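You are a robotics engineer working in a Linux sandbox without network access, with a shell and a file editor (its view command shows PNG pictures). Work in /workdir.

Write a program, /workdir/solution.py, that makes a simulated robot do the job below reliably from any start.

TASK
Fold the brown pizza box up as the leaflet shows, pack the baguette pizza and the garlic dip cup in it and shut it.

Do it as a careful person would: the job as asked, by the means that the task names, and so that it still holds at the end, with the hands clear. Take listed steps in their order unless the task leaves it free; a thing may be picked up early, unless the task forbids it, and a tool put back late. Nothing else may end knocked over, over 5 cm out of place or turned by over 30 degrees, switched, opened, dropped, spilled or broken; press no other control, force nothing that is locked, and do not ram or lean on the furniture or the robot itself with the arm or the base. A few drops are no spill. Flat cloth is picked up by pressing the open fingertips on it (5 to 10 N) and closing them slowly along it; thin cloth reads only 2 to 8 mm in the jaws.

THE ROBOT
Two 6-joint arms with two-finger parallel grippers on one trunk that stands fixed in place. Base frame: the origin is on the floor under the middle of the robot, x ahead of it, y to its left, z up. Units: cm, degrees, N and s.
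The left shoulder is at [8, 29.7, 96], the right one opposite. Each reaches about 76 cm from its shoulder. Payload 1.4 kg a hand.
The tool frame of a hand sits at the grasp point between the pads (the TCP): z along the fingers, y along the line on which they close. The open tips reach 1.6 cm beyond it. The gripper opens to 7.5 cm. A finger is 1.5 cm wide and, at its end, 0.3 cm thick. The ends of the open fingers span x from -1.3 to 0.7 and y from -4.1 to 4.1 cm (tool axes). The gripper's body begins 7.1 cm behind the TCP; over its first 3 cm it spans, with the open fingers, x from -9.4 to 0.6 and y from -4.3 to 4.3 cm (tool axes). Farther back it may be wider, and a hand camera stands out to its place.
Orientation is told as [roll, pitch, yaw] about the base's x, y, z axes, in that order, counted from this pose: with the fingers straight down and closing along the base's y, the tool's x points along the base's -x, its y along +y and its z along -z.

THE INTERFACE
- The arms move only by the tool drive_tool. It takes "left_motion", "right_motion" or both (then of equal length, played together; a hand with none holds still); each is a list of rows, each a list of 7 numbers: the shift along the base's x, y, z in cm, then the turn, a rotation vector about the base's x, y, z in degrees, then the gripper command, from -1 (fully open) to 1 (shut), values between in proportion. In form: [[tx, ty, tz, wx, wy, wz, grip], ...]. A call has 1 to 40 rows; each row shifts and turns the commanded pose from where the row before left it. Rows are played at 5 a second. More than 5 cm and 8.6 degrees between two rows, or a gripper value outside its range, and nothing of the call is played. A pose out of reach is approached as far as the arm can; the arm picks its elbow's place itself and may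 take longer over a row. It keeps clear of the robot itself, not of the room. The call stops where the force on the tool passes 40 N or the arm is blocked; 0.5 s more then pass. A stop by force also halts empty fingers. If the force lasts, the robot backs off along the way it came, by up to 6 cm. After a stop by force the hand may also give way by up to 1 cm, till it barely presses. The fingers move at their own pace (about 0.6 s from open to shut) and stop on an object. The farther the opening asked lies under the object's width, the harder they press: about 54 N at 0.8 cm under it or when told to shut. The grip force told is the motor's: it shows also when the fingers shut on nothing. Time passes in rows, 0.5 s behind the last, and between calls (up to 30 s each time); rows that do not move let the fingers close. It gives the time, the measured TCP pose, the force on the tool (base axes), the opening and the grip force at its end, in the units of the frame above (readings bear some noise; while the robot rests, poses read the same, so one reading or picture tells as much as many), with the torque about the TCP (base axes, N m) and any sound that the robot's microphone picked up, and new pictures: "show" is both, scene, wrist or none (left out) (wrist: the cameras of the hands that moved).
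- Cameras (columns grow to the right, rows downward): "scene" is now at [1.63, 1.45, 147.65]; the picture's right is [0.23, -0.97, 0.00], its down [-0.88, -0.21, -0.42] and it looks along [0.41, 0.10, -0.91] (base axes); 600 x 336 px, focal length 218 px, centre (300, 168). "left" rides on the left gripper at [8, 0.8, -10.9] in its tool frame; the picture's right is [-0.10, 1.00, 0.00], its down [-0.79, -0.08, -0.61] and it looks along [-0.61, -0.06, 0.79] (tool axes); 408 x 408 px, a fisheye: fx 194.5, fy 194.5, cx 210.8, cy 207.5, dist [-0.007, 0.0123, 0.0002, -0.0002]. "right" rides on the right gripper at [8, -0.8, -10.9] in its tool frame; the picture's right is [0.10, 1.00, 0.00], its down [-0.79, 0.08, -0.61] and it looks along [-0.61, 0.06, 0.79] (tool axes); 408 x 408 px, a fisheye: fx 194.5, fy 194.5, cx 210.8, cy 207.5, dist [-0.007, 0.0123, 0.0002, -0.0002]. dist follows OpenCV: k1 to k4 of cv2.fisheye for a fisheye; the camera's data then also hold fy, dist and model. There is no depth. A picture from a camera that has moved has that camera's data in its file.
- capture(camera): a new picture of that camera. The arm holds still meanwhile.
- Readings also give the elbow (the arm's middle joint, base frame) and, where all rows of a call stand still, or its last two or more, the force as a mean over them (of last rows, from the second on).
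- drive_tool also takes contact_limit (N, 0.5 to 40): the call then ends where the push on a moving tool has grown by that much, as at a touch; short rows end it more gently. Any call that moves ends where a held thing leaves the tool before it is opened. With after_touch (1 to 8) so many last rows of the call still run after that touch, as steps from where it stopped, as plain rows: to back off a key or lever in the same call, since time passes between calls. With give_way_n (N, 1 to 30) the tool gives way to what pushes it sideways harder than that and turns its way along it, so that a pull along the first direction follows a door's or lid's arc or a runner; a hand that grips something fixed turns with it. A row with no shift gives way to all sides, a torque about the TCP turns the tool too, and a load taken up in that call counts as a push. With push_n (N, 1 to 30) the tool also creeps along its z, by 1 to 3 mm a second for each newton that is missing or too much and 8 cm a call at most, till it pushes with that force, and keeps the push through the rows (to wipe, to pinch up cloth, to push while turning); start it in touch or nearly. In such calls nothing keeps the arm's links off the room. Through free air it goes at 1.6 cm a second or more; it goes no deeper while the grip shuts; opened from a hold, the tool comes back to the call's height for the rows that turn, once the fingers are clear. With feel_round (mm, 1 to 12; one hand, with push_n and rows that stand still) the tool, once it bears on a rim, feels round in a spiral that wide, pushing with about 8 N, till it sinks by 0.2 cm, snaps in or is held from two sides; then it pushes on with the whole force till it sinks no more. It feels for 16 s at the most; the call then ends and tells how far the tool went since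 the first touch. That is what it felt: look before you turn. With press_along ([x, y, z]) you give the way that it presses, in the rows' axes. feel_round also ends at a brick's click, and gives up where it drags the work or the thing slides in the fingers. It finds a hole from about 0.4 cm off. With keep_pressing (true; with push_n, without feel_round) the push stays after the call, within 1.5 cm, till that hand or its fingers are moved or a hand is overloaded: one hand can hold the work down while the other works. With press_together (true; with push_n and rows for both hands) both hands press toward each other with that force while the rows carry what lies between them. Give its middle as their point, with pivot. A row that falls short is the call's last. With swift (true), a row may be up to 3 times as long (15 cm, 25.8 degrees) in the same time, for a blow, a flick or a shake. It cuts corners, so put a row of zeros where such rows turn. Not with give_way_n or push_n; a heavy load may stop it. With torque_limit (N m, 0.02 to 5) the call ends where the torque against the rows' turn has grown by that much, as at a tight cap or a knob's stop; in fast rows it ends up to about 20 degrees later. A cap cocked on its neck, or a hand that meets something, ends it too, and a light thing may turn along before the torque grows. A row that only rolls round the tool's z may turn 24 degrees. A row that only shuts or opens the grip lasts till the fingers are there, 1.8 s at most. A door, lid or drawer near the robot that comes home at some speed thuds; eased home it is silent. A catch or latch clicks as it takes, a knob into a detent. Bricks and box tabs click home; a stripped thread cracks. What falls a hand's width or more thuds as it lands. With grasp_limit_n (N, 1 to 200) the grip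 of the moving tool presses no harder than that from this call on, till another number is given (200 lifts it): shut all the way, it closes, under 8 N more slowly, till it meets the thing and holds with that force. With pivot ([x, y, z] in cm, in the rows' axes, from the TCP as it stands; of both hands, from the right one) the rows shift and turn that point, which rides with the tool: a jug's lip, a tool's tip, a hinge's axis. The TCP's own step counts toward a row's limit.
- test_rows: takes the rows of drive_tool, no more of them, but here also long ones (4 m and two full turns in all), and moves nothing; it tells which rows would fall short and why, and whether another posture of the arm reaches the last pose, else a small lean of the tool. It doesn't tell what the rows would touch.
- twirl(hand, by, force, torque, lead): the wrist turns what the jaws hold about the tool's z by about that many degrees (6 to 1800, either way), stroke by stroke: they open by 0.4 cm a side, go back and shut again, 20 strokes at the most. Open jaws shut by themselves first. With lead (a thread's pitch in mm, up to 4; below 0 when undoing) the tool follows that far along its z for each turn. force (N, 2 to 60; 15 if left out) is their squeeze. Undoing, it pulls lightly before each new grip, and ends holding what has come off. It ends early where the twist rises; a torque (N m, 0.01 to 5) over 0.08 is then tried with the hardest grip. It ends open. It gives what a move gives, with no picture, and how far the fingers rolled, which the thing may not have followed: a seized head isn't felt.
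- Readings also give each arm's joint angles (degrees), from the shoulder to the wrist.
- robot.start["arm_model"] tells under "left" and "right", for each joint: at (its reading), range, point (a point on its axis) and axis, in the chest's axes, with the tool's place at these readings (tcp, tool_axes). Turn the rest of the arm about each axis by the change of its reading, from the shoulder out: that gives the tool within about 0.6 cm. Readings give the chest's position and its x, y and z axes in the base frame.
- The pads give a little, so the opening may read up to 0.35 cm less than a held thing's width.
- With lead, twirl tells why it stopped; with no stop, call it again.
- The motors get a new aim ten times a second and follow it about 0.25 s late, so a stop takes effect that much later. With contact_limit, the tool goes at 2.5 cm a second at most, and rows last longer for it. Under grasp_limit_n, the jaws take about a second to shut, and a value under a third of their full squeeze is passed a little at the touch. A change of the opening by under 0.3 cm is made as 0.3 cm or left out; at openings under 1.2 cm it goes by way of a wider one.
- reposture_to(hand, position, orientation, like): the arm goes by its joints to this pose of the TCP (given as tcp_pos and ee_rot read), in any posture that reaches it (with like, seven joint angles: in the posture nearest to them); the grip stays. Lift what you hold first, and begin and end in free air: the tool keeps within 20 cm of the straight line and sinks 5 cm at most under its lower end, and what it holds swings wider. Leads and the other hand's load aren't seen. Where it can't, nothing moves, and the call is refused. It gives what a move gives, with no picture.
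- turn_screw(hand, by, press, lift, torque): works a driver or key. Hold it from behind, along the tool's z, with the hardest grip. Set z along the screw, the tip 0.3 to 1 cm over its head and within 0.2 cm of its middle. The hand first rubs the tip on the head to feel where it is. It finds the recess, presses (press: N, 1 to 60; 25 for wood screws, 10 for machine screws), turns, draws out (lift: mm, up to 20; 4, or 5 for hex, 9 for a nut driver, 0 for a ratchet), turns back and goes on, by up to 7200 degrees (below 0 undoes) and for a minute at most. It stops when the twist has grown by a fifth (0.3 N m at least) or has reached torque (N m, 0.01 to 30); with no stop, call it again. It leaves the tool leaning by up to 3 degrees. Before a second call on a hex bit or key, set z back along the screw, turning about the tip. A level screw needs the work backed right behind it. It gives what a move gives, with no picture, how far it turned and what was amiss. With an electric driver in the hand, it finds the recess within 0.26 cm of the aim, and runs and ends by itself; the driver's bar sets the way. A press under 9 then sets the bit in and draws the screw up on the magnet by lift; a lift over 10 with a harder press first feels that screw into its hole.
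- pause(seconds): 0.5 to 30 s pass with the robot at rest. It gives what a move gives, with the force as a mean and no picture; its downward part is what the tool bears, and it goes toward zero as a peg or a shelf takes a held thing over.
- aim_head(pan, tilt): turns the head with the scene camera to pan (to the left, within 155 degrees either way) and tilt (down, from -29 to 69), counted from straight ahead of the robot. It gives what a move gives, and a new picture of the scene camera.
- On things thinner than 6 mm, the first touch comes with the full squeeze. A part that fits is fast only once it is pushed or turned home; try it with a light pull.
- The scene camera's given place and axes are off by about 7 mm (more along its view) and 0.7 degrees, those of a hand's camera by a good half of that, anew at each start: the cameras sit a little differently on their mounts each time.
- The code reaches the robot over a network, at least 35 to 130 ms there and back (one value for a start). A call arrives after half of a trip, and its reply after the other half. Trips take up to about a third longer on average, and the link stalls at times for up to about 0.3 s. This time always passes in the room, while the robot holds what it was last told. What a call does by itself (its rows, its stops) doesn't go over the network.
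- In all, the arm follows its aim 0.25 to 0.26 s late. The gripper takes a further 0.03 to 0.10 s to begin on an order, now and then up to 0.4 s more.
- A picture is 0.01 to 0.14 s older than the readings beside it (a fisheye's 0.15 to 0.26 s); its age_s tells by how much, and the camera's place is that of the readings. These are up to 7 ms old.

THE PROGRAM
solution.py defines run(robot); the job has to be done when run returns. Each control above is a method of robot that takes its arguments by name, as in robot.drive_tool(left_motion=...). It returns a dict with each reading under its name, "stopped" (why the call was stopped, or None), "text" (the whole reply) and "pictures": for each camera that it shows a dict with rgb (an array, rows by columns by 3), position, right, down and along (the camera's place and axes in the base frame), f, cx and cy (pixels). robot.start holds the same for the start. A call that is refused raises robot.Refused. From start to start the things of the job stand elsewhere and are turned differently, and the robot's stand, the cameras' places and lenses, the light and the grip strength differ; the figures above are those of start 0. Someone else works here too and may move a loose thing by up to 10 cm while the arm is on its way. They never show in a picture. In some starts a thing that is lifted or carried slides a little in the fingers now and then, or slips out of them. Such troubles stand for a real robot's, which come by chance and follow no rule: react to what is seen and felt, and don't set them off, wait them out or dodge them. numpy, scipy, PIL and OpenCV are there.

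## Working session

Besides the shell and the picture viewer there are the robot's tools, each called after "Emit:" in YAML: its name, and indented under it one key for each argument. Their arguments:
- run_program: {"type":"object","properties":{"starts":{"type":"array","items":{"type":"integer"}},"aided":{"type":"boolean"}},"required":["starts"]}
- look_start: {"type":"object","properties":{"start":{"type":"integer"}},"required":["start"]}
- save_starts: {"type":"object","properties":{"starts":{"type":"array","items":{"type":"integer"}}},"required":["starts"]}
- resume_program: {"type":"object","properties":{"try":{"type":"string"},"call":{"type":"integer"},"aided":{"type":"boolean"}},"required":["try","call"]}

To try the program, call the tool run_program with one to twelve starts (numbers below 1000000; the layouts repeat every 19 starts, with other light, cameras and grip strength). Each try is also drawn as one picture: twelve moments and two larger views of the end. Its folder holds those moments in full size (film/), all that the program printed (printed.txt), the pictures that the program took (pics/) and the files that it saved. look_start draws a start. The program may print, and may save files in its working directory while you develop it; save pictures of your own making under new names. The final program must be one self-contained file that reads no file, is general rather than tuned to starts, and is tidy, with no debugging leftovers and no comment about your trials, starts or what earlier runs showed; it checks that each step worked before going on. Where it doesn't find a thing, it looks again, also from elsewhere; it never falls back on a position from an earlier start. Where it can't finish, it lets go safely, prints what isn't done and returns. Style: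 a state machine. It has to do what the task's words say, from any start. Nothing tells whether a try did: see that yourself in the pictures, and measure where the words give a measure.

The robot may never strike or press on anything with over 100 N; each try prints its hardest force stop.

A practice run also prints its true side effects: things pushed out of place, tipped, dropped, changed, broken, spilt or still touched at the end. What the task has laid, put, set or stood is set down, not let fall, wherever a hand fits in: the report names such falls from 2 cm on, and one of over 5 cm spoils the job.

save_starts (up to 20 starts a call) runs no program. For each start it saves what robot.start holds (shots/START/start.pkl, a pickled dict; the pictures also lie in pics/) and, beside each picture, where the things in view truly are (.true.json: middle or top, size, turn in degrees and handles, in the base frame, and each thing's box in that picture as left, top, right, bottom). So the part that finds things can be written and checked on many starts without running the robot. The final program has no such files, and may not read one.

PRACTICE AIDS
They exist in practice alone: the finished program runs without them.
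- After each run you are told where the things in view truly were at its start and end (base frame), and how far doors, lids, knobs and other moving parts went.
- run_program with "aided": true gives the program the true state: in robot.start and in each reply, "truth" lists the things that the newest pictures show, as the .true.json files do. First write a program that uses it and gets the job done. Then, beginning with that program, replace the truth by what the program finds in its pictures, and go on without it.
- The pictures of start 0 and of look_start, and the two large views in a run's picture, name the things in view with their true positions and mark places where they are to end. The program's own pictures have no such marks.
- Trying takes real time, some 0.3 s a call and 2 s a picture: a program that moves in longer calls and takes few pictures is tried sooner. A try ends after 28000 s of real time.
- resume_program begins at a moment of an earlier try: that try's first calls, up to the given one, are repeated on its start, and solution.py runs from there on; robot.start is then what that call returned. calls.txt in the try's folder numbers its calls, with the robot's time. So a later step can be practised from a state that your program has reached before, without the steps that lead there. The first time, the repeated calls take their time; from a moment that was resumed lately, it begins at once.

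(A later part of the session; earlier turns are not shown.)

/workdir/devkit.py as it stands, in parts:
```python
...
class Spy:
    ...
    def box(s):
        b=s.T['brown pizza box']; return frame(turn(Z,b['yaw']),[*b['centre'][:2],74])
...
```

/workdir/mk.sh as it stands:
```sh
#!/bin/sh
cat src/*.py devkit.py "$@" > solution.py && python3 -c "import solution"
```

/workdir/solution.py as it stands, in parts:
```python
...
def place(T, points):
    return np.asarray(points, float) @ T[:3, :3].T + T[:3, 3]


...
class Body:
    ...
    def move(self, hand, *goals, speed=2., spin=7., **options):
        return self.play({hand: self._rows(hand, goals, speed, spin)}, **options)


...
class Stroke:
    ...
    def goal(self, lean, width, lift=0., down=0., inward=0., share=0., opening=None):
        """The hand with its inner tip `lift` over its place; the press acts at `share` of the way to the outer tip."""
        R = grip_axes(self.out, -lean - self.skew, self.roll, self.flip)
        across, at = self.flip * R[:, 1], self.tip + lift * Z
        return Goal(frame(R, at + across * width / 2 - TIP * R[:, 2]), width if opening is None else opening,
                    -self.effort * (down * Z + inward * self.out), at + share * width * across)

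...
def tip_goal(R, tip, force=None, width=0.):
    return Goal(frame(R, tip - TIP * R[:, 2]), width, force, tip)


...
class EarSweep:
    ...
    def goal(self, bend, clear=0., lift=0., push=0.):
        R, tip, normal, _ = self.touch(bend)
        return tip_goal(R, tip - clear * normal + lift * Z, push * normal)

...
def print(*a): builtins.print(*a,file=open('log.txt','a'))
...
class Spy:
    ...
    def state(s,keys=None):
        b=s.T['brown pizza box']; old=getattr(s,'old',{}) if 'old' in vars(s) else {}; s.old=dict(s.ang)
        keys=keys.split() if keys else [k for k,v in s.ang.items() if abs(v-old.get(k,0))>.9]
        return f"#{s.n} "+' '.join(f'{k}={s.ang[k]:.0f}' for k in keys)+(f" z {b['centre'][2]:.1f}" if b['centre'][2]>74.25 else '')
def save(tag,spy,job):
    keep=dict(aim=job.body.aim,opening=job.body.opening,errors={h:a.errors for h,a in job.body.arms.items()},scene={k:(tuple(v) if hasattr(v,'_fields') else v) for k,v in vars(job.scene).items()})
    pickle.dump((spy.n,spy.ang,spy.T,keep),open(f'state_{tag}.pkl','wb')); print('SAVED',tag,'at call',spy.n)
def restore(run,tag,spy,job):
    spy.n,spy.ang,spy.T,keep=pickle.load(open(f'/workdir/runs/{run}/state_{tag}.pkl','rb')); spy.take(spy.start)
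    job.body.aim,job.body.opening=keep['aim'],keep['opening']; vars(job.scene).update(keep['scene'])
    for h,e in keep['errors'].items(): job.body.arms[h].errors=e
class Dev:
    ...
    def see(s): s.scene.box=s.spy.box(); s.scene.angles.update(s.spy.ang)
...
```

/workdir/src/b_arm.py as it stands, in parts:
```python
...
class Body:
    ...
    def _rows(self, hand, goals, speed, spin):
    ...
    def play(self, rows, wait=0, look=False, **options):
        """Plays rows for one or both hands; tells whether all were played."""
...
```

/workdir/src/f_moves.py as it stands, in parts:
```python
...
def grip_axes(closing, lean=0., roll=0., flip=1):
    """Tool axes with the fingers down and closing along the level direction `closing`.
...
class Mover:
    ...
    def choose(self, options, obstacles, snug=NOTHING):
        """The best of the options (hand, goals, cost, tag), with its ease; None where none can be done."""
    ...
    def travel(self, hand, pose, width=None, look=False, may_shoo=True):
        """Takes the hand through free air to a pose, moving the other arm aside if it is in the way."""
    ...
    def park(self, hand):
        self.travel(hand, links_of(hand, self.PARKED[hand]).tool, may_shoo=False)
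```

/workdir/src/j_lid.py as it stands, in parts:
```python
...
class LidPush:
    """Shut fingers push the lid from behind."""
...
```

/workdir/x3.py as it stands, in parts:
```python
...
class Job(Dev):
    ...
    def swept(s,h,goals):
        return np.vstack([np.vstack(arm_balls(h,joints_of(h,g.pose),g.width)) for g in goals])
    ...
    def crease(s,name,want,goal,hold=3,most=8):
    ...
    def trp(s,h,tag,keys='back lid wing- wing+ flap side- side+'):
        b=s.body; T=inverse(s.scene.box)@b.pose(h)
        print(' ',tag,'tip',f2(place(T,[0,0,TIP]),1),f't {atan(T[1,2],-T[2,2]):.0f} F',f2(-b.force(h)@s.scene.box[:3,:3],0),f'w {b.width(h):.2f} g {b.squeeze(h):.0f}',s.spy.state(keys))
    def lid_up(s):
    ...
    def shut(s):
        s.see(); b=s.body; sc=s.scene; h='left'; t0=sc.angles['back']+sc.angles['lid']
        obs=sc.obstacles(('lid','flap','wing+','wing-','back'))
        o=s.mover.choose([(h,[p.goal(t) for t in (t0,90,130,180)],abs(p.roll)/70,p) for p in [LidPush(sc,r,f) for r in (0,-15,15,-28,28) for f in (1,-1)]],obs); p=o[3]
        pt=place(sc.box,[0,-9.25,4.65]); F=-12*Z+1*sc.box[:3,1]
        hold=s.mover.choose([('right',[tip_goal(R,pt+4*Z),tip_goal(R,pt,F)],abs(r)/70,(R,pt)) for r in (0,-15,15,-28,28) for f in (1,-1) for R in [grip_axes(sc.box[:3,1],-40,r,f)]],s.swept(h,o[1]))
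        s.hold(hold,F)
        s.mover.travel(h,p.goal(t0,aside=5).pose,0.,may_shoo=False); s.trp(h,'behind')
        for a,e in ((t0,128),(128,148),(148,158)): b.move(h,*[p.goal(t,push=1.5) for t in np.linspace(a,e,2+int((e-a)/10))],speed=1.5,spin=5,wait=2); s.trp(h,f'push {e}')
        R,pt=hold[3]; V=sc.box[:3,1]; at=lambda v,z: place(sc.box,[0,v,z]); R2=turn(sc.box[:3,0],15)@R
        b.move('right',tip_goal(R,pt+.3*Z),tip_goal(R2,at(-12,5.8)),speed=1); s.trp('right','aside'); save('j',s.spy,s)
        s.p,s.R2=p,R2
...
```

View /workdir/view/a.png

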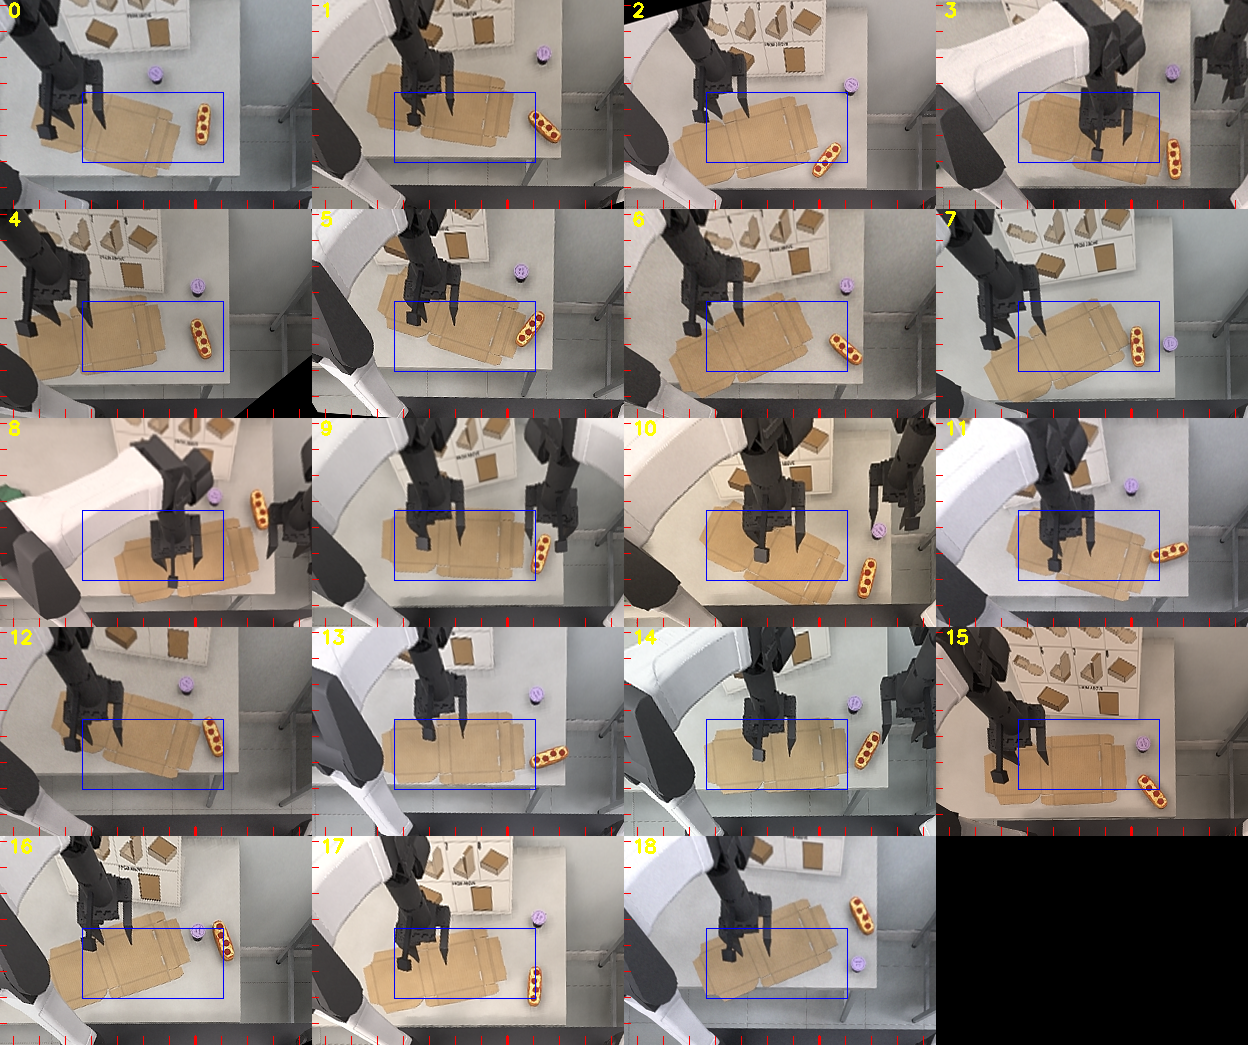

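```bash
cd /workdir; cat runs/045_start14/log.txt | cut -c1-140; tail -5 runs/045_start14/solution.py; cat > r.py <<'E'
def run(robot):
    j=Job(robot); restore('045_start14','h',j.spy,j); j.see(); s=j; b=j.body; sc=s.scene
    j.crease('flap',99,174,hold=35,most=2); print(j.spy.state('flap wing+ wing-'))
    j.crease('wing+',90,168,hold=15,most=1); j.crease('wing-',90,168,hold=15,most=1); print(j.spy.state('flap wing+ wing-'))
    save('h',j.spy,j)
    j.lid_up(); save('i',j.spy,j); j.shut(); p=j.p; h='left'
    b.move('right',tip_goal(j.R2,place(sc.box,[0,-15,9])))
    for t in (166,169,172,176,180): b.move(h,p.goal(t,push=3),wait=2,speed=.7); s.trp(h,f'shut {t}')
    b.move(h,p.goal(180,push=10),wait=10); s.trp(h,'press')
    for l in (1,4,8): b.move(h,p.goal(180,lift=l),wait=4,look=l==8); s.trp(h,'left')
    s.spy.pause(seconds=20); s.trp(h,'later')
E
./mk.sh x3.py r.py
```

```text
STROKE wing- 59 left -1 0 0 0.7 a 4.4 end 154
  bend in -3.14 -0.01 out -1.27 1.02 t 29 F -4 -12 w 2.14 g 1 #241 side-=90 bear-=90 fear-=90 wing-=146 inner=85 front=89 top=94 side+=90 be
STROKE wing- 74 left -1 0 0 0.7 a 4.4 end 154
  bend in -3.64 -0.07 out -1.59 1.03 t 28 F -3 -15 w 2.33 g 1 #247 wing-=149
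STROKE wing- 79 left -1 0 0 0.7 a 4.4 end 154
  bend in -3.49 -0.06 out -1.68 0.91 t 28 F -3 -15 w 2.05 g 0 #253 wing-=154
STROKE wing+ 75 left 1 15 0 1 a 4.4 end 154
  bend in -3.87 0.05 out -1.99 1.06 t 28 F -3 -24 w 2.14 g 0 #259 wing-=85 wing+=157
#261 wing-=85 wing+=84 flap=89 lid=0 back=-0
SAVED h at call 261
    j=Job(robot); restore('044_start14','h',j.spy,j); j.see(); b=j.body
    j.crease('wing-',84,154,3,3); j.crease('wing+',84,154,3,2)
    j.mover.park('left'); print(j.spy.state('wing- wing+ flap lid back')); save('h',j.spy,j)
    j.lid_up(); save('i',j.spy,j)
    j.shut(); save('j',j.spy,j)
```

Emit:
resume_program:
  try: "045_start14"
  call: 261
  aided: true

```text
start 14: the program ran to its end; ended at 932 s after 54 calls; force stops 0; side effects: pizza box lid is still touched; picture: runs/052_start14/film.png
truly, at the start (base frame, cm): brown pizza box middle [42.3, 7.5, 74.1], turned 5.0 degrees; baguette pizza middle [42.9, -18.7, 75.3], turned 151.0 degrees; brown pizza box inside top [42.3, 7.6, 74.3], turned 5.0 degrees; garlic dip cup middle [59.8, -13.9, 75.4], turned -13.0 degrees; brown pizza box left side middle [31.2, 6.5, 74.1], turned to 0.0 degrees (shut 90.0, open 0.0); brown pizza box left back ear middle [30.2, 18.1, 74.1], turned to 0.0 degrees (shut 90.0, open 0.0); brown pizza box back wall middle [41.3, 19.2, 74.1], turned to -0.0 degrees (shut 90.0, open 0.0); brown pizza box left front ear middle [32.2, -5.4, 74.1], turned to -0.0 degrees (shut 90.0, open 0.0); brown pizza box left lid wing middle [30.1, 29.7, 74.1], turned to 0.0 degrees (shut 90.0, open 0.0); brown pizza box inner wall middle [43.8, -9.1, 74.1], turned to 0.0 degrees (shut 90.0, open 0.0); brown pizza box front wall middle [43.4, -4.2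, 74.1], turned to -0.0 degrees (shut 90.0, open 0.0); brown pizza box lid middle [40.4, 30.3, 74.1], turned to 0.0 degrees (shut 90.0, open 0.0); brown pizza box wall top middle [43.6, -6.7, 74.1], turned to 0.0 degrees (shut 90.0, open 0.0); brown pizza box right side middle [53.5, 8.4, 74.1], turned to 0.0 degrees (shut 90.0, open 0.0); brown pizza box right back ear middle [52.5, 20.1, 74.1], turned to 0.0 degrees (shut 90.0, open 0.0); brown pizza box right lid wing middle [50.6, 31.5, 74.1], turned to 0.0 degrees (shut 90.0, open 0.0)
truly, at the end (base frame, cm): brown pizza box middle [42.7, 6.3, 74.1], turned 2.0 degrees; baguette pizza middle [37.0, -21.8, 75.3], turned 149.0 degrees; brown pizza box inside top [42.7, 6.4, 74.3], turned 2.0 degrees; garlic dip cup middle [59.8, -13.9, 75.4], turned -13.0 degrees; brown pizza box lid flap middle [42.9, -0.1, 85.4], turned to 102.0 degrees (shut 90.0, open 0.0); brown pizza box lid middle [42.7, 8.4, 82.7], turned to 68.5 degrees (shut 90.0, open 0.0); brown pizza box wall top middle [43.0, -3.0, 78.4], turned to 93.7 degrees (shut 90.0, open 0.0); brown pizza box front wall middle [43.0, -3.3, 76.3], turned to 89.3 degrees (shut 90.0, open 0.0); brown pizza box inner wall middle [43.0, -2.6, 76.3], turned to 85.3 degrees (shut 90.0, open 0.0); brown pizza box left lid wing middle [34.2, 7.0, 81.4], turned to 94.8 degrees (shut 90.0, open 0.0); brown pizza box left front ear middle [36.7, -3.2, 76.3], turned to 89.5 degrees (shut 90.0, open 0.0); brown pizza box right lid wing middle [51.1, 7.6, 81.4], turned to 96.7 degrees (shut 90.0, open 0.0); brown pizza box left side middle [33.7, 6.0, 76.3], turned to 89.6 degrees (shut 90.0, open 0.0); brown pizza box right side middle [51.8, 6.5, 76.3], turned to 89.7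 degrees (shut 90.0, open 0.0); brown pizza box back wall middle [42.4, 16.1, 76.3], turned to 83.1 degrees (shut 90.0, open 0.0); brown pizza box left back ear middle [35.8, 15.3, 76.3], turned to 89.0 degrees (shut 90.0, open 0.0)
truly, parts that move: brown pizza box left side turns from 90 (shut) to 0 (open) degrees: 0 at the start, 0 to 89.6 on the way, 89.6 at the end; brown pizza box left back ear turns from 90 (shut) to 0 (open) degrees: 0 at the start, 0 to 90.5 on the way, 89 at the end; brown pizza box back wall turns from 90 (shut) to 0 (open) degrees: -0 at the start, -0 to 90.6 on the way, 83.1 at the end; brown pizza box left front ear turns from 90 (shut) to 0 (open) degrees: -0 at the start, -0 to 89.5 on the way, 89.5 at the end; brown pizza box left lid wing turns from 90 (shut) to 0 (open) degrees: 0 at the start, 0 to 164.2 on the way, 94.8 at the end; brown pizza box inner wall turns from 90 (shut) to 0 (open) degrees: 0 at the start, 0 to 85.3 on the way, 85.3 at the end; brown pizza box front wall turns from 90 (shut) to 0 (open) degrees: -0 at the start, -0 to 89.3 on the way, 89.3 at the end; brown pizza box lid turns from 90 (shut) to 0 (open) degrees: 0 at the start, -0.7 to 91.8 on the way, 68.5 at the end
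```

```bash
cd /workdir; ./L
```

```text
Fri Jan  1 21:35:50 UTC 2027
== runs/052_start14
STROKE flap 89 left 1 0 3 1 a 4.4 end 174
  bend in -4.08 -0.06 out -3.44 0.25 t 26 F -2 -23 w 0.71 g 2 #267 side-=90 bear-=90 fear-=90 wing-=85 inner=85 front=89 top=94 side+=90 bear+=85 wing
#268 flap=103 wing+=84 wing-=85
STROKE wing+ 84 left 1 15 0 1 a 4.4 end 168
  bend in -4.00 -0.07 out -2.99 0.48 t 28 F -3 -24 w 1.15 g 0 #273 wing+=169
STROKE wing- 85 left -1 0 0 0.7 a 4.4 end 168
  bend in -3.32 -0.11 out -2.09 0.55 t 28 F -4 -14 w 1.40 g 0 #279 wing-=164 wing+=97
#280 flap=103 wing+=97 wing-=95
SAVED h at call 280
LID 60 -28 1 -15 1
3.00 -0.00 0.30 -0.01 0.57 -0.82
  hold tip 3.4 0.3 0.7 F -1 0 -16 w 0.00 g 0 #283 
  pinched tip -0.3 32.1 1.0 t 13 F 0 -0 -2 w 0.25 g 17 #286 back=0 lid=-0 wing-=95 wing+=97 flap=103 side-=90 side+=90
  lifted tip -0.5 21.1 19.1 t 64 F -0 -1 0 w 0.25 g 17 #287 back=46 lid=14 wing-=95 wing+=97 flap=94 side-=90 side+=90
  lowered tip -0.5 31.2 6.8 t 27 F 2 -0 -2 w 0.25 g 17 #288 back=16 lid=-0 wing-=95 wing+=97 flap=102 side-=90 side+=90
  left tip -2.2 29.5 9.7 t 26 F -1 -0 1 w 3.97 g 0 #289 back=15 lid=-1 wing-=95 wing+=97 flap=101 side-=90 side+=90
  behind tip -0.3 29.4 2.0 t -55 F 0 -0 -0 w 0.00 g 43 #291 back=15 lid=-1 wing-=95 wing+=97 flap=101 side-=90 side+=90
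  push 60 tip -0.3 20.3 16.6 t -53 F -2 -1 1 w 0.00 g 42 #292 back=50 lid=10 wing-=95 wing+=97 flap=101 side-=90 side+=90
  push 90 tip -0.4 10.8 19.3 t -45 F -2 -2 -0 w 0.00 g 42 #293 back=79 lid=11 wing-=95 wing+=97 flap=101 side-=90 side+=90
  push 106 tip -0.5 5.9 18.7 t -41 F -0 -1 -1 w 0.00 g 43 #294 back=91 lid=15 wing-=95 wing+=97 flap=101 side-=90 side+=90
  left tip -0.4 30.9 11.4 t -54 F 1 1 0 w 0.00 g 43 #295 back=33 lid=1 wing-=95 wing+=97 flap=101 side-=90 side+=90
SAVED i at call 296
  hold tip 0.3 -9.0 4.9 F 1 1 -12 w 0.00 g 0 #299 
  behind tip -0.3 32.1 9.2 t -54 F 0 1 -1 w 0.00 g 42 #300 back=33 lid=1 wing-=95 wing+=97 flap=101 side-=90 side+=90
  push 128 tip -0.6 0.9 15.9 t -36 F 0 -1 -1 w 0.00 g 42 #301 back=91 lid=38 wing-=95 wing+=97 flap=101 side-=90 side+=90
  push 148 tip -0.6 -2.2 12.2 t -31 F 0 -0 -1 w 0.00 g 42 #302 back=91 lid=57 wing-=95 wing+=97 flap=101 side-=90 side+=90
  push 158 tip -0.6 -3.2 10.0 t -30 F -0 0 -0 w 0.00 g 42 #303 back=91 lid=67 wing-=95 wing+=97 flap=101 side-=90 side+=90
  aside tip 0.2 -11.7 6.2 t 55 F -0 0 -0 w 0.00 g 0 #304 back=91 lid=67 wing-=95 wing+=97 flap=101 side-=90 side+=90
SAVED j at call 304
  shut 166 tip -0.8 -3.4 7.4 t -28 F 0 -0 -1 w 0.00 g 42 #306 back=91 lid=78 wing-=95 wing+=97 flap=101 side-=90 side+=90
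  shut 169 tip -0.8 -3.5 6.6 t -27 F 1 -0 -2 w 0.00 g 43 #307 back=91 lid=82 wing-=95 wing+=97 flap=101 side-=90 side+=90
  shut 172 tip -0.8 -3.5 6.0 t -27 F 0 0 -0 w 0.00 g 42 #308 back=91 lid=84 wing-=95 wing+=97 flap=101 side-=90 side+=90
  shut 176 tip -0.9 -3.5 4.7 t -26 F -1 1 -2 w 0.00 g 42 #309 back=91 lid=90 wing-=95 wing+=97 flap=101 side-=90 side+=90
  shut 180 tip -1.0 -3.5 4.1 t -26 F 1 -2 -4 w 0.00 g 43 #310 back=91 lid=92 wing-=95 wing+=97 flap=102 side-=90 side+=90
  press tip -0.6 -3.7 4.3 t -26 F -0 -1 -10 w 0.00 g 42 #311 back=91 lid=92 wing-=95 wing+=97 flap=102 side-=90 side+=90
  #312 box moved 0.2 -0.2 1.0
  left tip -0.5 -3.9 5.3 t -27 F -0 0 1 w 0.00 g 42 #312 back=90 lid=88 wing-=95 wing+=97 flap=102 side-=90 side+=90
  left tip -0.4 -4.0 8.3 t -27 F -0 0 -0 w 0.00 g 42 #313 back=86 lid=80 wing-=95 wing+=97 flap=102 side-=90 side+=90
  left tip -0.7 -4.0 11.9 t -27 F -1 -0 1 w 0.00 g 42 #314 back=83 lid=69 wing-=95 wing+=97 flap=102 side-=90 side+=90
  later tip -0.7 -4.0 11.9 t -27 F -1 -0 1 w 0.00 g 42 #315 back=83 lid=68 wing-=95 wing+=97 flap=102 side-=90 side+=90
```

```bash
cd /workdir; cat > r.py <<'E'
def run(robot):
    j=Job(robot); restore('044_start14','h',j.spy,j); j.see(); s=j; b=j.body; sc=s.scene
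    j.crease('flap',99,174,hold=35,most=1)
    j.crease('wing-',70,154,hold=3,most=1); print(j.spy.state('flap wing+ wing-'))
    j.lid_up(); s.see(); h='left'; t0=sc.angles['back']+sc.angles['lid']; p=LidPush(sc,-15,1)
    pt=place(sc.box,[0,-9.25,4.65]); F=-12*Z+1*sc.box[:3,1]
    hold=s.mover.choose([('right',[tip_goal(R,pt+4*Z),tip_goal(R,pt,F)],abs(r)/70,(R,pt)) for r in (0,-15,15,-28,28) for f in (1,-1) for R in [grip_axes(sc.box[:3,1],-40,r,f)]],s.swept(h,[p.goal(t) for t in (90,130,180)]))
    s.hold(hold,F); s.mover.travel(h,p.goal(t0,aside=5).pose,0.,may_shoo=False)
    b.move(h,*[p.goal(t,push=1.5) for t in np.linspace(t0,110,9)],speed=2,spin=5,wait=2); s.trp(h,'110'); save('j',s.spy,s)
    for t in range(116,162,5): b.move(h,p.goal(t,push=1.5),speed=1,wait=2,look=False); s.trp(h,f'push {t}')
    s.spy.capture(camera='right'); s.spy.capture(camera='left')
    if s.spy.ang['lid']<60: return
    R,pt=hold[3]; b.move('right',tip_goal(R,pt+.3*Z),tip_goal(R,place(sc.box,[0,-15,9])))
    for t in (166,172,180): b.move(h,p.goal(t,push=3),wait=2,speed=.7); s.trp(h,f'shut {t}')
    b.move(h,p.goal(180,push=10),wait=30); s.trp(h,'press')
    for l in (1,4,8,12): b.move(h,p.goal(180,lift=l),wait=4,look=l==8); s.trp(h,'left')
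E
./mk.sh x3.py r.py
```

```text
(no output)
```

Emit:
resume_program:
  try: "044_start14"
  call: 236
  aided: true

```text
start 14: the program ran to its end; ended at 810 s after 46 calls; force stops 0; side effects: pizza box roll is still touched; pizza box lid is still touched; picture: runs/053_start14/film.png
truly, at the start (base frame, cm): brown pizza box middle [42.3, 7.5, 74.1], turned 5.0 degrees; baguette pizza middle [42.9, -18.7, 75.3], turned 151.0 degrees; brown pizza box inside top [42.3, 7.6, 74.3], turned 5.0 degrees; garlic dip cup middle [59.8, -13.9, 75.4], turned -13.0 degrees; brown pizza box left side middle [31.2, 6.5, 74.1], turned to 0.0 degrees (shut 90.0, open 0.0); brown pizza box left back ear middle [30.2, 18.1, 74.1], turned to 0.0 degrees (shut 90.0, open 0.0); brown pizza box back wall middle [41.3, 19.2, 74.1], turned to -0.0 degrees (shut 90.0, open 0.0); brown pizza box left front ear middle [32.2, -5.4, 74.1], turned to -0.0 degrees (shut 90.0, open 0.0); brown pizza box left lid wing middle [30.1, 29.7, 74.1], turned to 0.0 degrees (shut 90.0, open 0.0); brown pizza box inner wall middle [43.8, -9.1, 74.1], turned to 0.0 degrees (shut 90.0, open 0.0); brown pizza box front wall middle [43.4, -4.2, 74.1], turned to -0.0 degrees (shut 90.0, open 0.0); brown pizza box lid middle [40.4, 30.3, 74.1], turned to 0.0 degrees (shut 90.0, open 0.0); brown pizza box wall top middle [43.6, -6.7, 74.1], turned to 0.0 degrees (shut 90.0, open 0.0); brown pizza box right side middle [53.5, 8.4, 74.1], turned to 0.0 degrees (shut 90.0, open 0.0); brown pizza box right back ear middle [52.5, 20.1, 74.1], turned to 0.0 degrees (shut 90.0, open 0.0); brown pizza box right lid wing middle [50.6, 31.5, 74.1], turned to 0.0 degrees (shut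 90.0, open 0.0)
truly, at the end (base frame, cm): brown pizza box middle [43.0, 6.2, 78.6], turned 1.0 degrees; baguette pizza middle [37.0, -21.8, 75.3], turned 149.0 degrees; brown pizza box inside top [43.0, 6.3, 78.8], turned 1.0 degrees; garlic dip cup middle [59.8, -13.9, 75.4], turned -13.0 degrees; brown pizza box wall top middle [43.1, -4.0, 78.1], turned to 91.3 degrees (shut 90.0, open 0.0); brown pizza box front wall middle [43.1, -3.3, 76.0], turned to 89.3 degrees (shut 90.0, open 0.0); brown pizza box inner wall middle [43.1, -2.7, 76.4], turned to 87.7 degrees (shut 90.0, open 0.0); brown pizza box lid middle [43.0, 3.9, 89.5], turned to 44.0 degrees (shut 90.0, open 0.0); brown pizza box lid flap middle [43.2, -5.8, 90.8], turned to 70.9 degrees (shut 90.0, open 0.0); brown pizza box left lid wing middle [33.7, 3.0, 88.2], turned to 62.5 degrees (shut 90.0, open 0.0); brown pizza box right lid wing middle [52.1, 3.3, 88.1], turned to 73.8 degrees (shut 90.0, open 0.0); brown pizza box right side middle [52.1, 5.3, 80.5], turned to 89.1 degrees (shut 90.0, open 0.0); brown pizza box left side middle [33.9, 5.0, 80.5], turned to 89.6 degrees (shut 90.0, open 0.0); brown pizza box back wall middle [42.9, 13.6, 85.0], turned to 91.0 degrees (shut 90.0, open 0.0); brown pizza box left back ear middle [36.2, 12.9, 84.6], turned to 98.8 degrees (shut 90.0, open 0.0); brown pizza box right back ear middle [49.6, 13.1, 84.7], turned to 98.4 degrees (shut 90.0, open 0.0)
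truly, parts that move: brown pizza box left side turns from 90 (shut) to 0 (open) degrees: 0 at the start, 0 to 89.6 on the way, 89.6 at the end; brown pizza box left back ear turns from 90 (shut) to 0 (open) degrees: 0 at the start, 0 to 98.8 on the way, 98.8 at the end; brown pizza box back wall turns from 90 (shut) to 0 (open) degrees: -0 at the start, -0 to 91 on the way, 91 at the end; brown pizza box left front ear turns from 90 (shut) to 0 (open) degrees: -0 at the start, -0 to -0 on the way, -0 at the end; brown pizza box left lid wing turns from 90 (shut) to 0 (open) degrees: 0 at the start, 0 to 134.1 on the way, 62.5 at the end; brown pizza box inner wall turns from 90 (shut) to 0 (open) degrees: 0 at the start, 0 to 87.7 on the way, 87.7 at the end; brown pizza box front wall turns from 90 (shut) to 0 (open) degrees: -0 at the start, -0 to 89.3 on the way, 89.3 at the end; brown pizza box lid turns from 90 (shut) to 0 (open) degrees: 0 at the start, -0.6 to 44.1 on the way, 44 at the end
```

```bash
cd /workdir; ./L
```

```text
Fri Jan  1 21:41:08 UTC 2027
== runs/053_start14
STROKE flap 89 left 1 0 0 1 a 4.4 end 174
  bend in -4.16 -0.15 out -3.60 0.12 t 26 F -3 -22 w 0.62 g 0 #242 side-=90 bear-=90 fear-=90 wing-=59 inner=85 front=89 top=94 side+=90 bear+=85 wing
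  #243 box moved 0.0 0.5 1.0
STROKE wing- 59 left 1 0 0 0.7 a 4.4 end 154
  bend in -3.18 0.07 out -1.32 1.12 t 29 F -3 -13 w 2.14 g 3 #248 wing-=134 flap=70
#249 flap=70 wing+=75 wing-=67
LID 80 -28 1 -15 1
3.00 -0.00 0.30 -0.01 0.57 -0.82
  hold tip 3.6 0.2 0.9 F -1 -1 -16 w 0.00 g 0 #252 
  pinched tip -0.6 32.3 1.0 t -19 F 1 0 -0 w 0.25 g 24 #255 back=0 lid=-0 wing-=67 wing+=75 flap=71 side-=90 side+=90
  lifted tip -0.7 14.3 22.2 t 48 F 1 -2 1 w 0.25 g 24 #256 back=67 lid=12 wing-=67 wing+=75 flap=60 side-=90 side+=90
  lowered tip -0.7 30.2 10.1 t 2 F -1 0 0 w 0.25 g 23 #257 back=24 lid=-1 wing-=67 wing+=75 flap=68 side-=90 side+=90
  left tip -2.4 29.9 13.4 t 1 F -0 1 0 w 4.03 g 0 #258 back=24 lid=-1 wing-=67 wing+=75 flap=70 side-=90 side+=90
  behind tip -0.4 28.8 5.6 t -55 F -0 -1 1 w 0.00 g 24 #260 back=24 lid=-1 wing-=67 wing+=75 flap=70 side-=90 side+=90
  push 60 tip -0.3 20.1 16.8 t -53 F -1 -0 0 w 0.00 g 24 #261 back=54 lid=6 wing-=67 wing+=75 flap=71 side-=90 side+=90
  push 90 tip -0.5 10.9 19.4 t -45 F -1 -1 1 w 0.00 g 24 #262 back=80 lid=9 wing-=67 wing+=75 flap=71 side-=90 side+=90
  push 106 tip -0.3 5.9 18.9 t -41 F -1 -1 -1 w 0.00 g 24 #263 back=91 lid=16 wing-=67 wing+=75 flap=71 side-=90 side+=90
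  left tip -0.5 30.6 11.2 t -53 F 1 0 0 w 0.00 g 24 #264 back=33 lid=1 wing-=67 wing+=75 flap=71 side-=90 side+=90
  hold tip 0.6 -9.1 5.0 F 0 -0 -11 w 0.00 g 0 #268 
  110 tip -0.4 5.0 18.7 t -40 F 0 -1 0 w 0.00 g 24 #270 back=91 lid=18 wing-=67 wing+=75 flap=71 side-=90 side+=90
SAVED j at call 270
  push 116 tip -0.4 3.6 18.0 t -39 F 0 -1 -1 w 0.00 g 24 #271 back=91 lid=24 wing-=67 wing+=75 flap=71 side-=90 side+=90
  push 121 tip -0.5 2.4 17.3 t -37 F 1 -1 -1 w 0.00 g 25 #272 back=91 lid=30 wing-=67 wing+=75 flap=71 side-=90 side+=90
  push 126 tip -0.5 1.4 16.6 t -36 F 0 -1 -0 w 0.00 g 24 #273 back=91 lid=35 wing-=67 wing+=75 flap=71 side-=90 side+=90
  push 131 tip -0.5 0.3 15.8 t -35 F 0 -1 -1 w 0.00 g 24 #274 back=91 lid=40 wing-=67 wing+=75 flap=71 side-=90 side+=90
  push 136 tip -0.5 -0.4 15.0 t -34 F 0 -2 -3 w 0.00 g 24 #275 back=91 lid=44 wing-=67 wing+=75 flap=71 side-=90 side+=90
  push 141 tip -0.4 -1.1 15.3 t -33 F 1 -5 -7 w 0.00 g 24 #276 back=91 lid=44 wing-=66 wing+=75 flap=71 side-=90 side+=90 z 74.5
  push 146 tip -0.4 -2.0 15.6 t -34 F 4 -7 -12 w 0.00 g 24 #277 back=91 lid=44 wing-=64 wing+=74 flap=71 side-=90 side+=89 z 75.0
  push 151 tip -0.4 -3.6 16.2 t -36 F 4 -7 -15 w 0.00 g 24 #278 back=91 lid=44 wing-=63 wing+=74 flap=71 side-=90 side+=89 z 75.9
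  #279 box moved 0.0 -0.4 0.0
  push 156 tip -0.2 -6.0 17.0 t -40 F 6 -4 -18 w 0.00 g 24 #279 back=91 lid=44 wing-=63 wing+=74 flap=71 side-=90 side+=89 z 77.2
  #280 box moved 0.1 -0.6 0.0
  push 161 tip 0.0 -8.5 17.4 t -45 F 5 -0 -18 w 0.00 g 24 #280 back=91 lid=44 wing-=62 wing+=74 flap=71 side-=90 side+=89 z 78.6
```

```bash
cd /workdir; cat > r.py <<'E'
def tuck(s,p,R2):
    b=s.body; sc=s.scene; h='left'; V=sc.box[:3,1]; at=lambda v,z: place(sc.box,[0,v,z])
    def lg(t,down,fw):
        g=p.goal(t); return g._replace(force=-down*Z-fw*V)
    b.move(h,lg(168,3,0),speed=1,wait=2); s.trp(h,'rests')
    b.move('right',tip_goal(R2,at(-10.8,4.8)),speed=.7,wait=2); s.trp('right','ready')
    for v,f in ((-9.6,0),(-9.2,1.5),(-8.8,3),(-8.5,4),(-8.3,5),(-8.2,6)):
        b.play({'right':b._rows('right',[tip_goal(R2,at(v,4.8),f*V)],.7,7),'left':b._rows('left',[lg(168,4,f*.7)],.7,7)},wait=2); s.trp('right','tuck'); s.trp(h,'     ','')
        if s.spy.ang['lid']>80.5: break
    b.play({'right':b._rows('right',[tip_goal(R2,at(-9.5,5.5)),tip_goal(R2,at(-14,8))],1,7),'left':b._rows('left',[lg(173,4,0)],.7,7)},wait=2); s.trp(h,'alone')
    b.move(h,p.goal(180,push=3),wait=2,speed=.5); s.trp(h,'shut')
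    b.move(h,p.goal(180,push=12),wait=40); s.trp(h,'press')
    for l in (1,4,8,14): b.move(h,p.goal(180,lift=l),wait=4,look=l==8); s.trp(h,'left')
    s.spy.pause(seconds=20); s.trp(h,'later')
def run(robot):
    j=Job(robot); restore('045_start14','h',j.spy,j); j.see(); s=j; b=j.body; sc=s.scene
    j.crease('wing+',90,164,hold=5,most=1); j.crease('wing-',90,164,hold=5,most=1); print(j.spy.state('flap wing+ wing-'))
    j.lid_up(); j.shut(); tuck(j,j.p,j.R2)
E
./mk.sh x3.py r.py
```

```text
(no output)
```

Emit:
resume_program:
  try: "045_start14"
  call: 261
  aided: true

```text
start 14: the program ran to its end; ended at 920 s after 51 calls; force stops 0; side effects: none; picture: runs/054_start14/film.png
truly, at the start (base frame, cm): brown pizza box middle [42.3, 7.5, 74.1], turned 5.0 degrees; baguette pizza middle [42.9, -18.7, 75.3], turned 151.0 degrees; brown pizza box inside top [42.3, 7.6, 74.3], turned 5.0 degrees; garlic dip cup middle [59.8, -13.9, 75.4], turned -13.0 degrees; brown pizza box left side middle [31.2, 6.5, 74.1], turned to 0.0 degrees (shut 90.0, open 0.0); brown pizza box left back ear middle [30.2, 18.1, 74.1], turned to 0.0 degrees (shut 90.0, open 0.0); brown pizza box back wall middle [41.3, 19.2, 74.1], turned to -0.0 degrees (shut 90.0, open 0.0); brown pizza box left front ear middle [32.2, -5.4, 74.1], turned to -0.0 degrees (shut 90.0, open 0.0); brown pizza box left lid wing middle [30.1, 29.7, 74.1], turned to 0.0 degrees (shut 90.0, open 0.0); brown pizza box inner wall middle [43.8, -9.1, 74.1], turned to 0.0 degrees (shut 90.0, open 0.0); brown pizza box front wall middle [43.4, -4.2, 74.1], turned to -0.0 degrees (shut 90.0, open 0.0); brown pizza box lid middle [40.4, 30.3, 74.1], turned to 0.0 degrees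 (shut 90.0, open 0.0); brown pizza box wall top middle [43.6, -6.7, 74.1], turned to 0.0 degrees (shut 90.0, open 0.0); brown pizza box right side middle [53.5, 8.4, 74.1], turned to 0.0 degrees (shut 90.0, open 0.0); brown pizza box right back ear middle [52.5, 20.1, 74.1], turned to 0.0 degrees (shut 90.0, open 0.0); brown pizza box right lid wing middle [50.6, 31.5, 74.1], turned to 0.0 degrees (shut 90.0, open 0.0)
truly, at the end (base frame, cm): brown pizza box middle [42.7, 7.2, 74.1], turned 2.0 degrees; baguette pizza middle [37.0, -21.8, 75.3], turned 149.0 degrees; brown pizza box inside top [42.7, 7.4, 74.3], turned 2.0 degrees; garlic dip cup middle [59.8, -13.9, 75.4], turned -13.0 degrees; brown pizza box wall top middle [43.1, -2.0, 78.4], turned to 93.7 degrees (shut 90.0, open 0.0); brown pizza box front wall middle [43.1, -2.4, 76.3], turned to 89.3 degrees (shut 90.0, open 0.0); brown pizza box lid flap middle [42.5, 12.3, 94.3], turned to 89.1 degrees (shut 90.0, open 0.0); brown pizza box inner wall middle [43.0, -1.7, 76.3], turned to 85.3 degrees (shut 90.0, open 0.0); brown pizza box left front ear middle [36.7, -2.3, 76.3], turned to 89.5 degrees (shut 90.0, open 0.0); brown pizza box lid middle [42.3, 16.7, 86.2], turned to 56.0 degrees (shut 90.0, open 0.0); brown pizza box left lid wing middle [33.8, 14.6, 85.9], turned to 90.3 degrees (shut 90.0, open 0.0); brown pizza box right lid wing middle [50.9, 15.4, 85.9], turned to 90.9 degrees (shut 90.0, open 0.0); brown pizza box left side middle [33.6, 6.8, 76.3], turned to 89.6 degrees (shut 90.0, open 0.0); brown pizza box right side middle [51.7, 7.6, 76.3], turned to 89.7 degrees (shut 90.0, open 0.0); brown pizza box left back ear middle [35.7, 16.2, 76.3], turned to 88.4 degrees (shut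 90.0, open 0.0); brown pizza box right back ear middle [48.9, 16.8, 76.3], turned to 86.6 degrees (shut 90.0, open 0.0)
truly, parts that move: brown pizza box left side turns from 90 (shut) to 0 (open) degrees: 0 at the start, 0 to 89.6 on the way, 89.6 at the end; brown pizza box left back ear turns from 90 (shut) to 0 (open) degrees: 0 at the start, 0 to 90.5 on the way, 88.4 at the end; brown pizza box back wall turns from 90 (shut) to 0 (open) degrees: -0 at the start, -0 to 90.6 on the way, 83.2 at the end; brown pizza box left front ear turns from 90 (shut) to 0 (open) degrees: -0 at the start, -0 to 89.5 on the way, 89.5 at the end; brown pizza box left lid wing turns from 90 (shut) to 0 (open) degrees: 0 at the start, 0 to 160.9 on the way, 90.3 at the end; brown pizza box inner wall turns from 90 (shut) to 0 (open) degrees: 0 at the start, 0 to 85.3 on the way, 85.3 at the end; brown pizza box front wall turns from 90 (shut) to 0 (open) degrees: -0 at the start, -0 to 89.3 on the way, 89.3 at the end; brown pizza box lid turns from 90 (shut) to 0 (open) degrees: 0 at the start, -0.6 to 91.6 on the way, 56 at the end
```

```bash
cd /workdir; ./L 26
```

```text
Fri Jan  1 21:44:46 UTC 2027
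== runs/054_start14
  hold tip 0.5 -9.1 4.9 F 0 0 -12 w 0.00 g 0 #292 
  behind tip -0.2 32.2 9.5 t -54 F 0 1 0 w 0.00 g 24 #293 back=33 lid=1 wing-=90 wing+=91 flap=86 side-=90 side+=90
  push 128 tip -0.4 1.0 16.1 t -35 F 0 -1 -1 w 0.00 g 24 #294 back=91 lid=37 wing-=90 wing+=91 flap=86 side-=90 side+=90
  push 148 tip -0.5 -2.3 12.3 t -31 F -1 -1 -1 w 0.00 g 23 #295 back=91 lid=57 wing-=90 wing+=91 flap=86 side-=90 side+=90
  push 158 tip -0.4 -3.3 10.0 t -30 F -0 -0 -1 w 0.00 g 24 #296 back=91 lid=67 wing-=90 wing+=91 flap=86 side-=90 side+=90
  aside tip 0.4 -11.9 6.2 t 55 F 0 1 -2 w 0.00 g 0 #297 back=91 lid=67 wing-=90 wing+=91 flap=86 side-=90 side+=90
SAVED j at call 297
  rests tip -0.7 -3.3 7.3 t -27 F -0 -1 -4 w 0.00 g 24 #298 back=91 lid=78 wing-=90 wing+=91 flap=86 side-=90 side+=90
  ready tip 0.4 -10.8 5.3 t 55 F -1 0 0 w 0.00 g 0 #299 back=91 lid=78 wing-=90 wing+=91 flap=86 side-=90 side+=90
  tuck tip 0.2 -9.6 5.2 t 55 F 0 -0 -0 w 0.00 g 0 #300 back=91 lid=78 wing-=90 wing+=91 flap=86 side-=90 side+=90
        tip -0.7 -3.3 7.2 t -27 F 0 -1 -4 w 0.00 g 24 #300 
  tuck tip 0.4 -9.1 5.2 t 55 F 0 2 -1 w 0.00 g 0 #301 back=91 lid=78 wing-=90 wing+=91 flap=86 side-=90 side+=90
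        tip -0.7 -3.4 7.3 t -27 F 0 -3 -5 w 0.00 g 24 #301 
  tuck tip 0.5 -8.7 5.3 t 56 F 1 4 -1 w 0.00 g 0 #302 back=91 lid=78 wing-=90 wing+=91 flap=92 side-=90 side+=90
        tip -0.7 -3.4 7.3 t -27 F 1 -3 -4 w 0.00 g 24 #302 
  #303 box moved -0.2 0.7 1.0
  tuck tip 0.1 -7.7 5.6 t 56 F 1 1 0 w 0.00 g 0 #303 back=90 lid=81 wing-=90 wing+=91 flap=99 side-=90 side+=90
        tip -1.1 -3.7 6.8 t -28 F 0 -1 -2 w 0.00 g 24 #303 
  alone tip -1.1 -3.1 5.2 t -26 F -1 -1 -1 w 0.00 g 24 #304 back=90 lid=88 wing-=90 wing+=91 flap=91 side-=90 side+=90
  shut tip -1.0 -3.4 4.2 t -26 F 0 -1 -2 w 0.00 g 24 #305 back=91 lid=92 wing-=90 wing+=91 flap=89 side-=90 side+=90
  press tip -0.7 -3.6 4.3 t -26 F -0 -0 -13 w 0.00 g 23 #307 back=91 lid=92 wing-=90 wing+=91 flap=89 side-=90 side+=90
  left tip -0.5 -3.8 5.2 t -27 F -0 -1 1 w 0.00 g 24 #308 back=88 lid=90 wing-=90 wing+=91 flap=89 side-=90 side+=90
  left tip -0.4 -3.9 8.3 t -27 F 0 -1 1 w 0.00 g 24 #309 back=86 lid=81 wing-=90 wing+=91 flap=89 side-=90 side+=90
  left tip -0.4 -3.9 12.3 t -27 F -0 0 0 w 0.00 g 24 #310 back=83 lid=69 wing-=90 wing+=91 flap=89 side-=90 side+=90
  left tip -0.4 -3.9 18.1 t -27 F -0 0 0 w 0.00 g 24 #311 back=83 lid=56 wing-=90 wing+=91 flap=89 side-=90 side+=90
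  later tip -0.4 -3.9 18.1 t -27 F -0 0 0 w 0.00 g 24 #312 back=83 lid=56 wing-=90 wing+=91 flap=89 side-=90 side+=90
```

```bash
cd /workdir; cat > r.py <<'E'
def run(robot):
    j=Job(robot); restore('042_start14','f',j.spy,j); j.see(); s=j; b=j.body; sc=s.scene
    j.mover.park('right')
    j.crease('wing+',87,162,hold=5,most=6); j.crease('wing-',87,162,hold=5,most=8); j.crease('flap',64,128,hold=3,most=5); print(j.spy.state('flap wing+ wing-')); save('h',j.spy,j)
    j.lid_up(); save('i',j.spy,j); j.shut(); print(j.p.roll,j.p.flip)
E
sed -i "s/b.move('right',tip_goal(R,pt+.3\*Z),tip_goal(R2,at(-12,5.8)),speed=1)/b.move('right',tip_goal(R,pt+.3*Z),tip_goal(R,at(-12.5,5.8)),speed=1)/" x3.py; ./mk.sh x3.py r.py
```

```text
(no output)
```

Emit:
resume_program:
  try: "042_start14"
  call: 155
  aided: true

```text
start 14: the program ran to its end; ended at 829 s after 134 calls; force stops 0; side effects: pizza box lid is still touched; picture: runs/055_start14/film.png
truly, at the start (base frame, cm): brown pizza box middle [42.3, 7.5, 74.1], turned 5.0 degrees; baguette pizza middle [42.9, -18.7, 75.3], turned 151.0 degrees; brown pizza box inside top [42.3, 7.6, 74.3], turned 5.0 degrees; garlic dip cup middle [59.8, -13.9, 75.4], turned -13.0 degrees; brown pizza box left side middle [31.2, 6.5, 74.1], turned to 0.0 degrees (shut 90.0, open 0.0); brown pizza box left back ear middle [30.2, 18.1, 74.1], turned to 0.0 degrees (shut 90.0, open 0.0); brown pizza box back wall middle [41.3, 19.2, 74.1], turned to -0.0 degrees (shut 90.0, open 0.0); brown pizza box left front ear middle [32.2, -5.4, 74.1], turned to -0.0 degrees (shut 90.0, open 0.0); brown pizza box left lid wing middle [30.1, 29.7, 74.1], turned to 0.0 degrees (shut 90.0, open 0.0); brown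 pizza box inner wall middle [43.8, -9.1, 74.1], turned to 0.0 degrees (shut 90.0, open 0.0); brown pizza box front wall middle [43.4, -4.2, 74.1], turned to -0.0 degrees (shut 90.0, open 0.0); brown pizza box lid middle [40.4, 30.3, 74.1], turned to 0.0 degrees (shut 90.0, open 0.0); brown pizza box wall top middle [43.6, -6.7, 74.1], turned to 0.0 degrees (shut 90.0, open 0.0); brown pizza box right side middle [53.5, 8.4, 74.1], turned to 0.0 degrees (shut 90.0, open 0.0); brown pizza box right back ear middle [52.5, 20.1, 74.1], turned to 0.0 degrees (shut 90.0, open 0.0); brown pizza box right lid wing middle [50.6, 31.5, 74.1], turned to 0.0 degrees (shut 90.0, open 0.0)
truly, at the end (base frame, cm): brown pizza box middle [45.2, 6.8, 74.1], turned -10.0 degrees; baguette pizza middle [37.0, -21.8, 75.3], turned 149.0 degrees; brown pizza box inside top [45.2, 7.0, 74.3], turned -10.0 degrees; garlic dip cup middle [59.8, -13.9, 75.4], turned -13.0 degrees; brown pizza box wall top middle [43.6, -2.3, 78.4], turned to 93.6 degrees (shut 90.0, open 0.0); brown pizza box lid flap middle [43.8, -1.2, 84.5], turned to 73.5 degrees (shut 90.0, open 0.0); brown pizza box lid middle [45.4, 8.0, 82.2], turned to 65.1 degrees (shut 90.0, open 0.0); brown pizza box front wall middle [43.5, -2.6, 76.3], turned to 89.3 degrees (shut 90.0, open 0.0); brown pizza box left lid wing middle [35.3, 9.3, 81.7], turned to 21.0 degrees (shut 90.0, open 0.0); brown pizza box right lid wing middle [55.3, 5.8, 81.7], turned to 21.2 degrees (shut 90.0, open 0.0); brown pizza box left side middle [36.3, 8.4, 76.3], turned to 89.6 degrees (shut 90.0, open 0.0); brown pizza box right side middle [54.1, 5.2, 76.3], turned to 89.6 degrees (shut 90.0, open 0.0); brown pizza box back wall middle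 [46.8, 16.2, 76.3], turned to 90.8 degrees (shut 90.0, open 0.0); brown pizza box left back ear middle [40.2, 16.8, 76.3], turned to 95.7 degrees (shut 90.0, open 0.0); leaflet middle [81.3, 17.7, 87.3], turned -70.0 degrees
truly, parts that move: brown pizza box left side turns from 90 (shut) to 0 (open) degrees: 0 at the start, 0 to 89.6 on the way, 89.6 at the end; brown pizza box left back ear turns from 90 (shut) to 0 (open) degrees: 0 at the start, 0 to 97.3 on the way, 95.7 at the end; brown pizza box back wall turns from 90 (shut) to 0 (open) degrees: -0 at the start, -0.1 to 90.9 on the way, 90.8 at the end; brown pizza box left front ear turns from 90 (shut) to 0 (open) degrees: -0 at the start, -0 to -0 on the way, -0 at the end; brown pizza box left lid wing turns from 90 (shut) to 0 (open) degrees: 0 at the start, 0 to 63.1 on the way, 21 at the end; brown pizza box inner wall turns from 90 (shut) to 0 (open) degrees: 0 at the start, 0 to 85.4 on the way, 85.4 at the end; brown pizza box front wall turns from 90 (shut) to 0 (open) degrees: -0 at the start, -0 to 89.4 on the way, 89.3 at the end; brown pizza box lid turns from 90 (shut) to 0 (open) degrees: 0 at the start, -0.5 to 65.1 on the way, 65.1 at the end
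```

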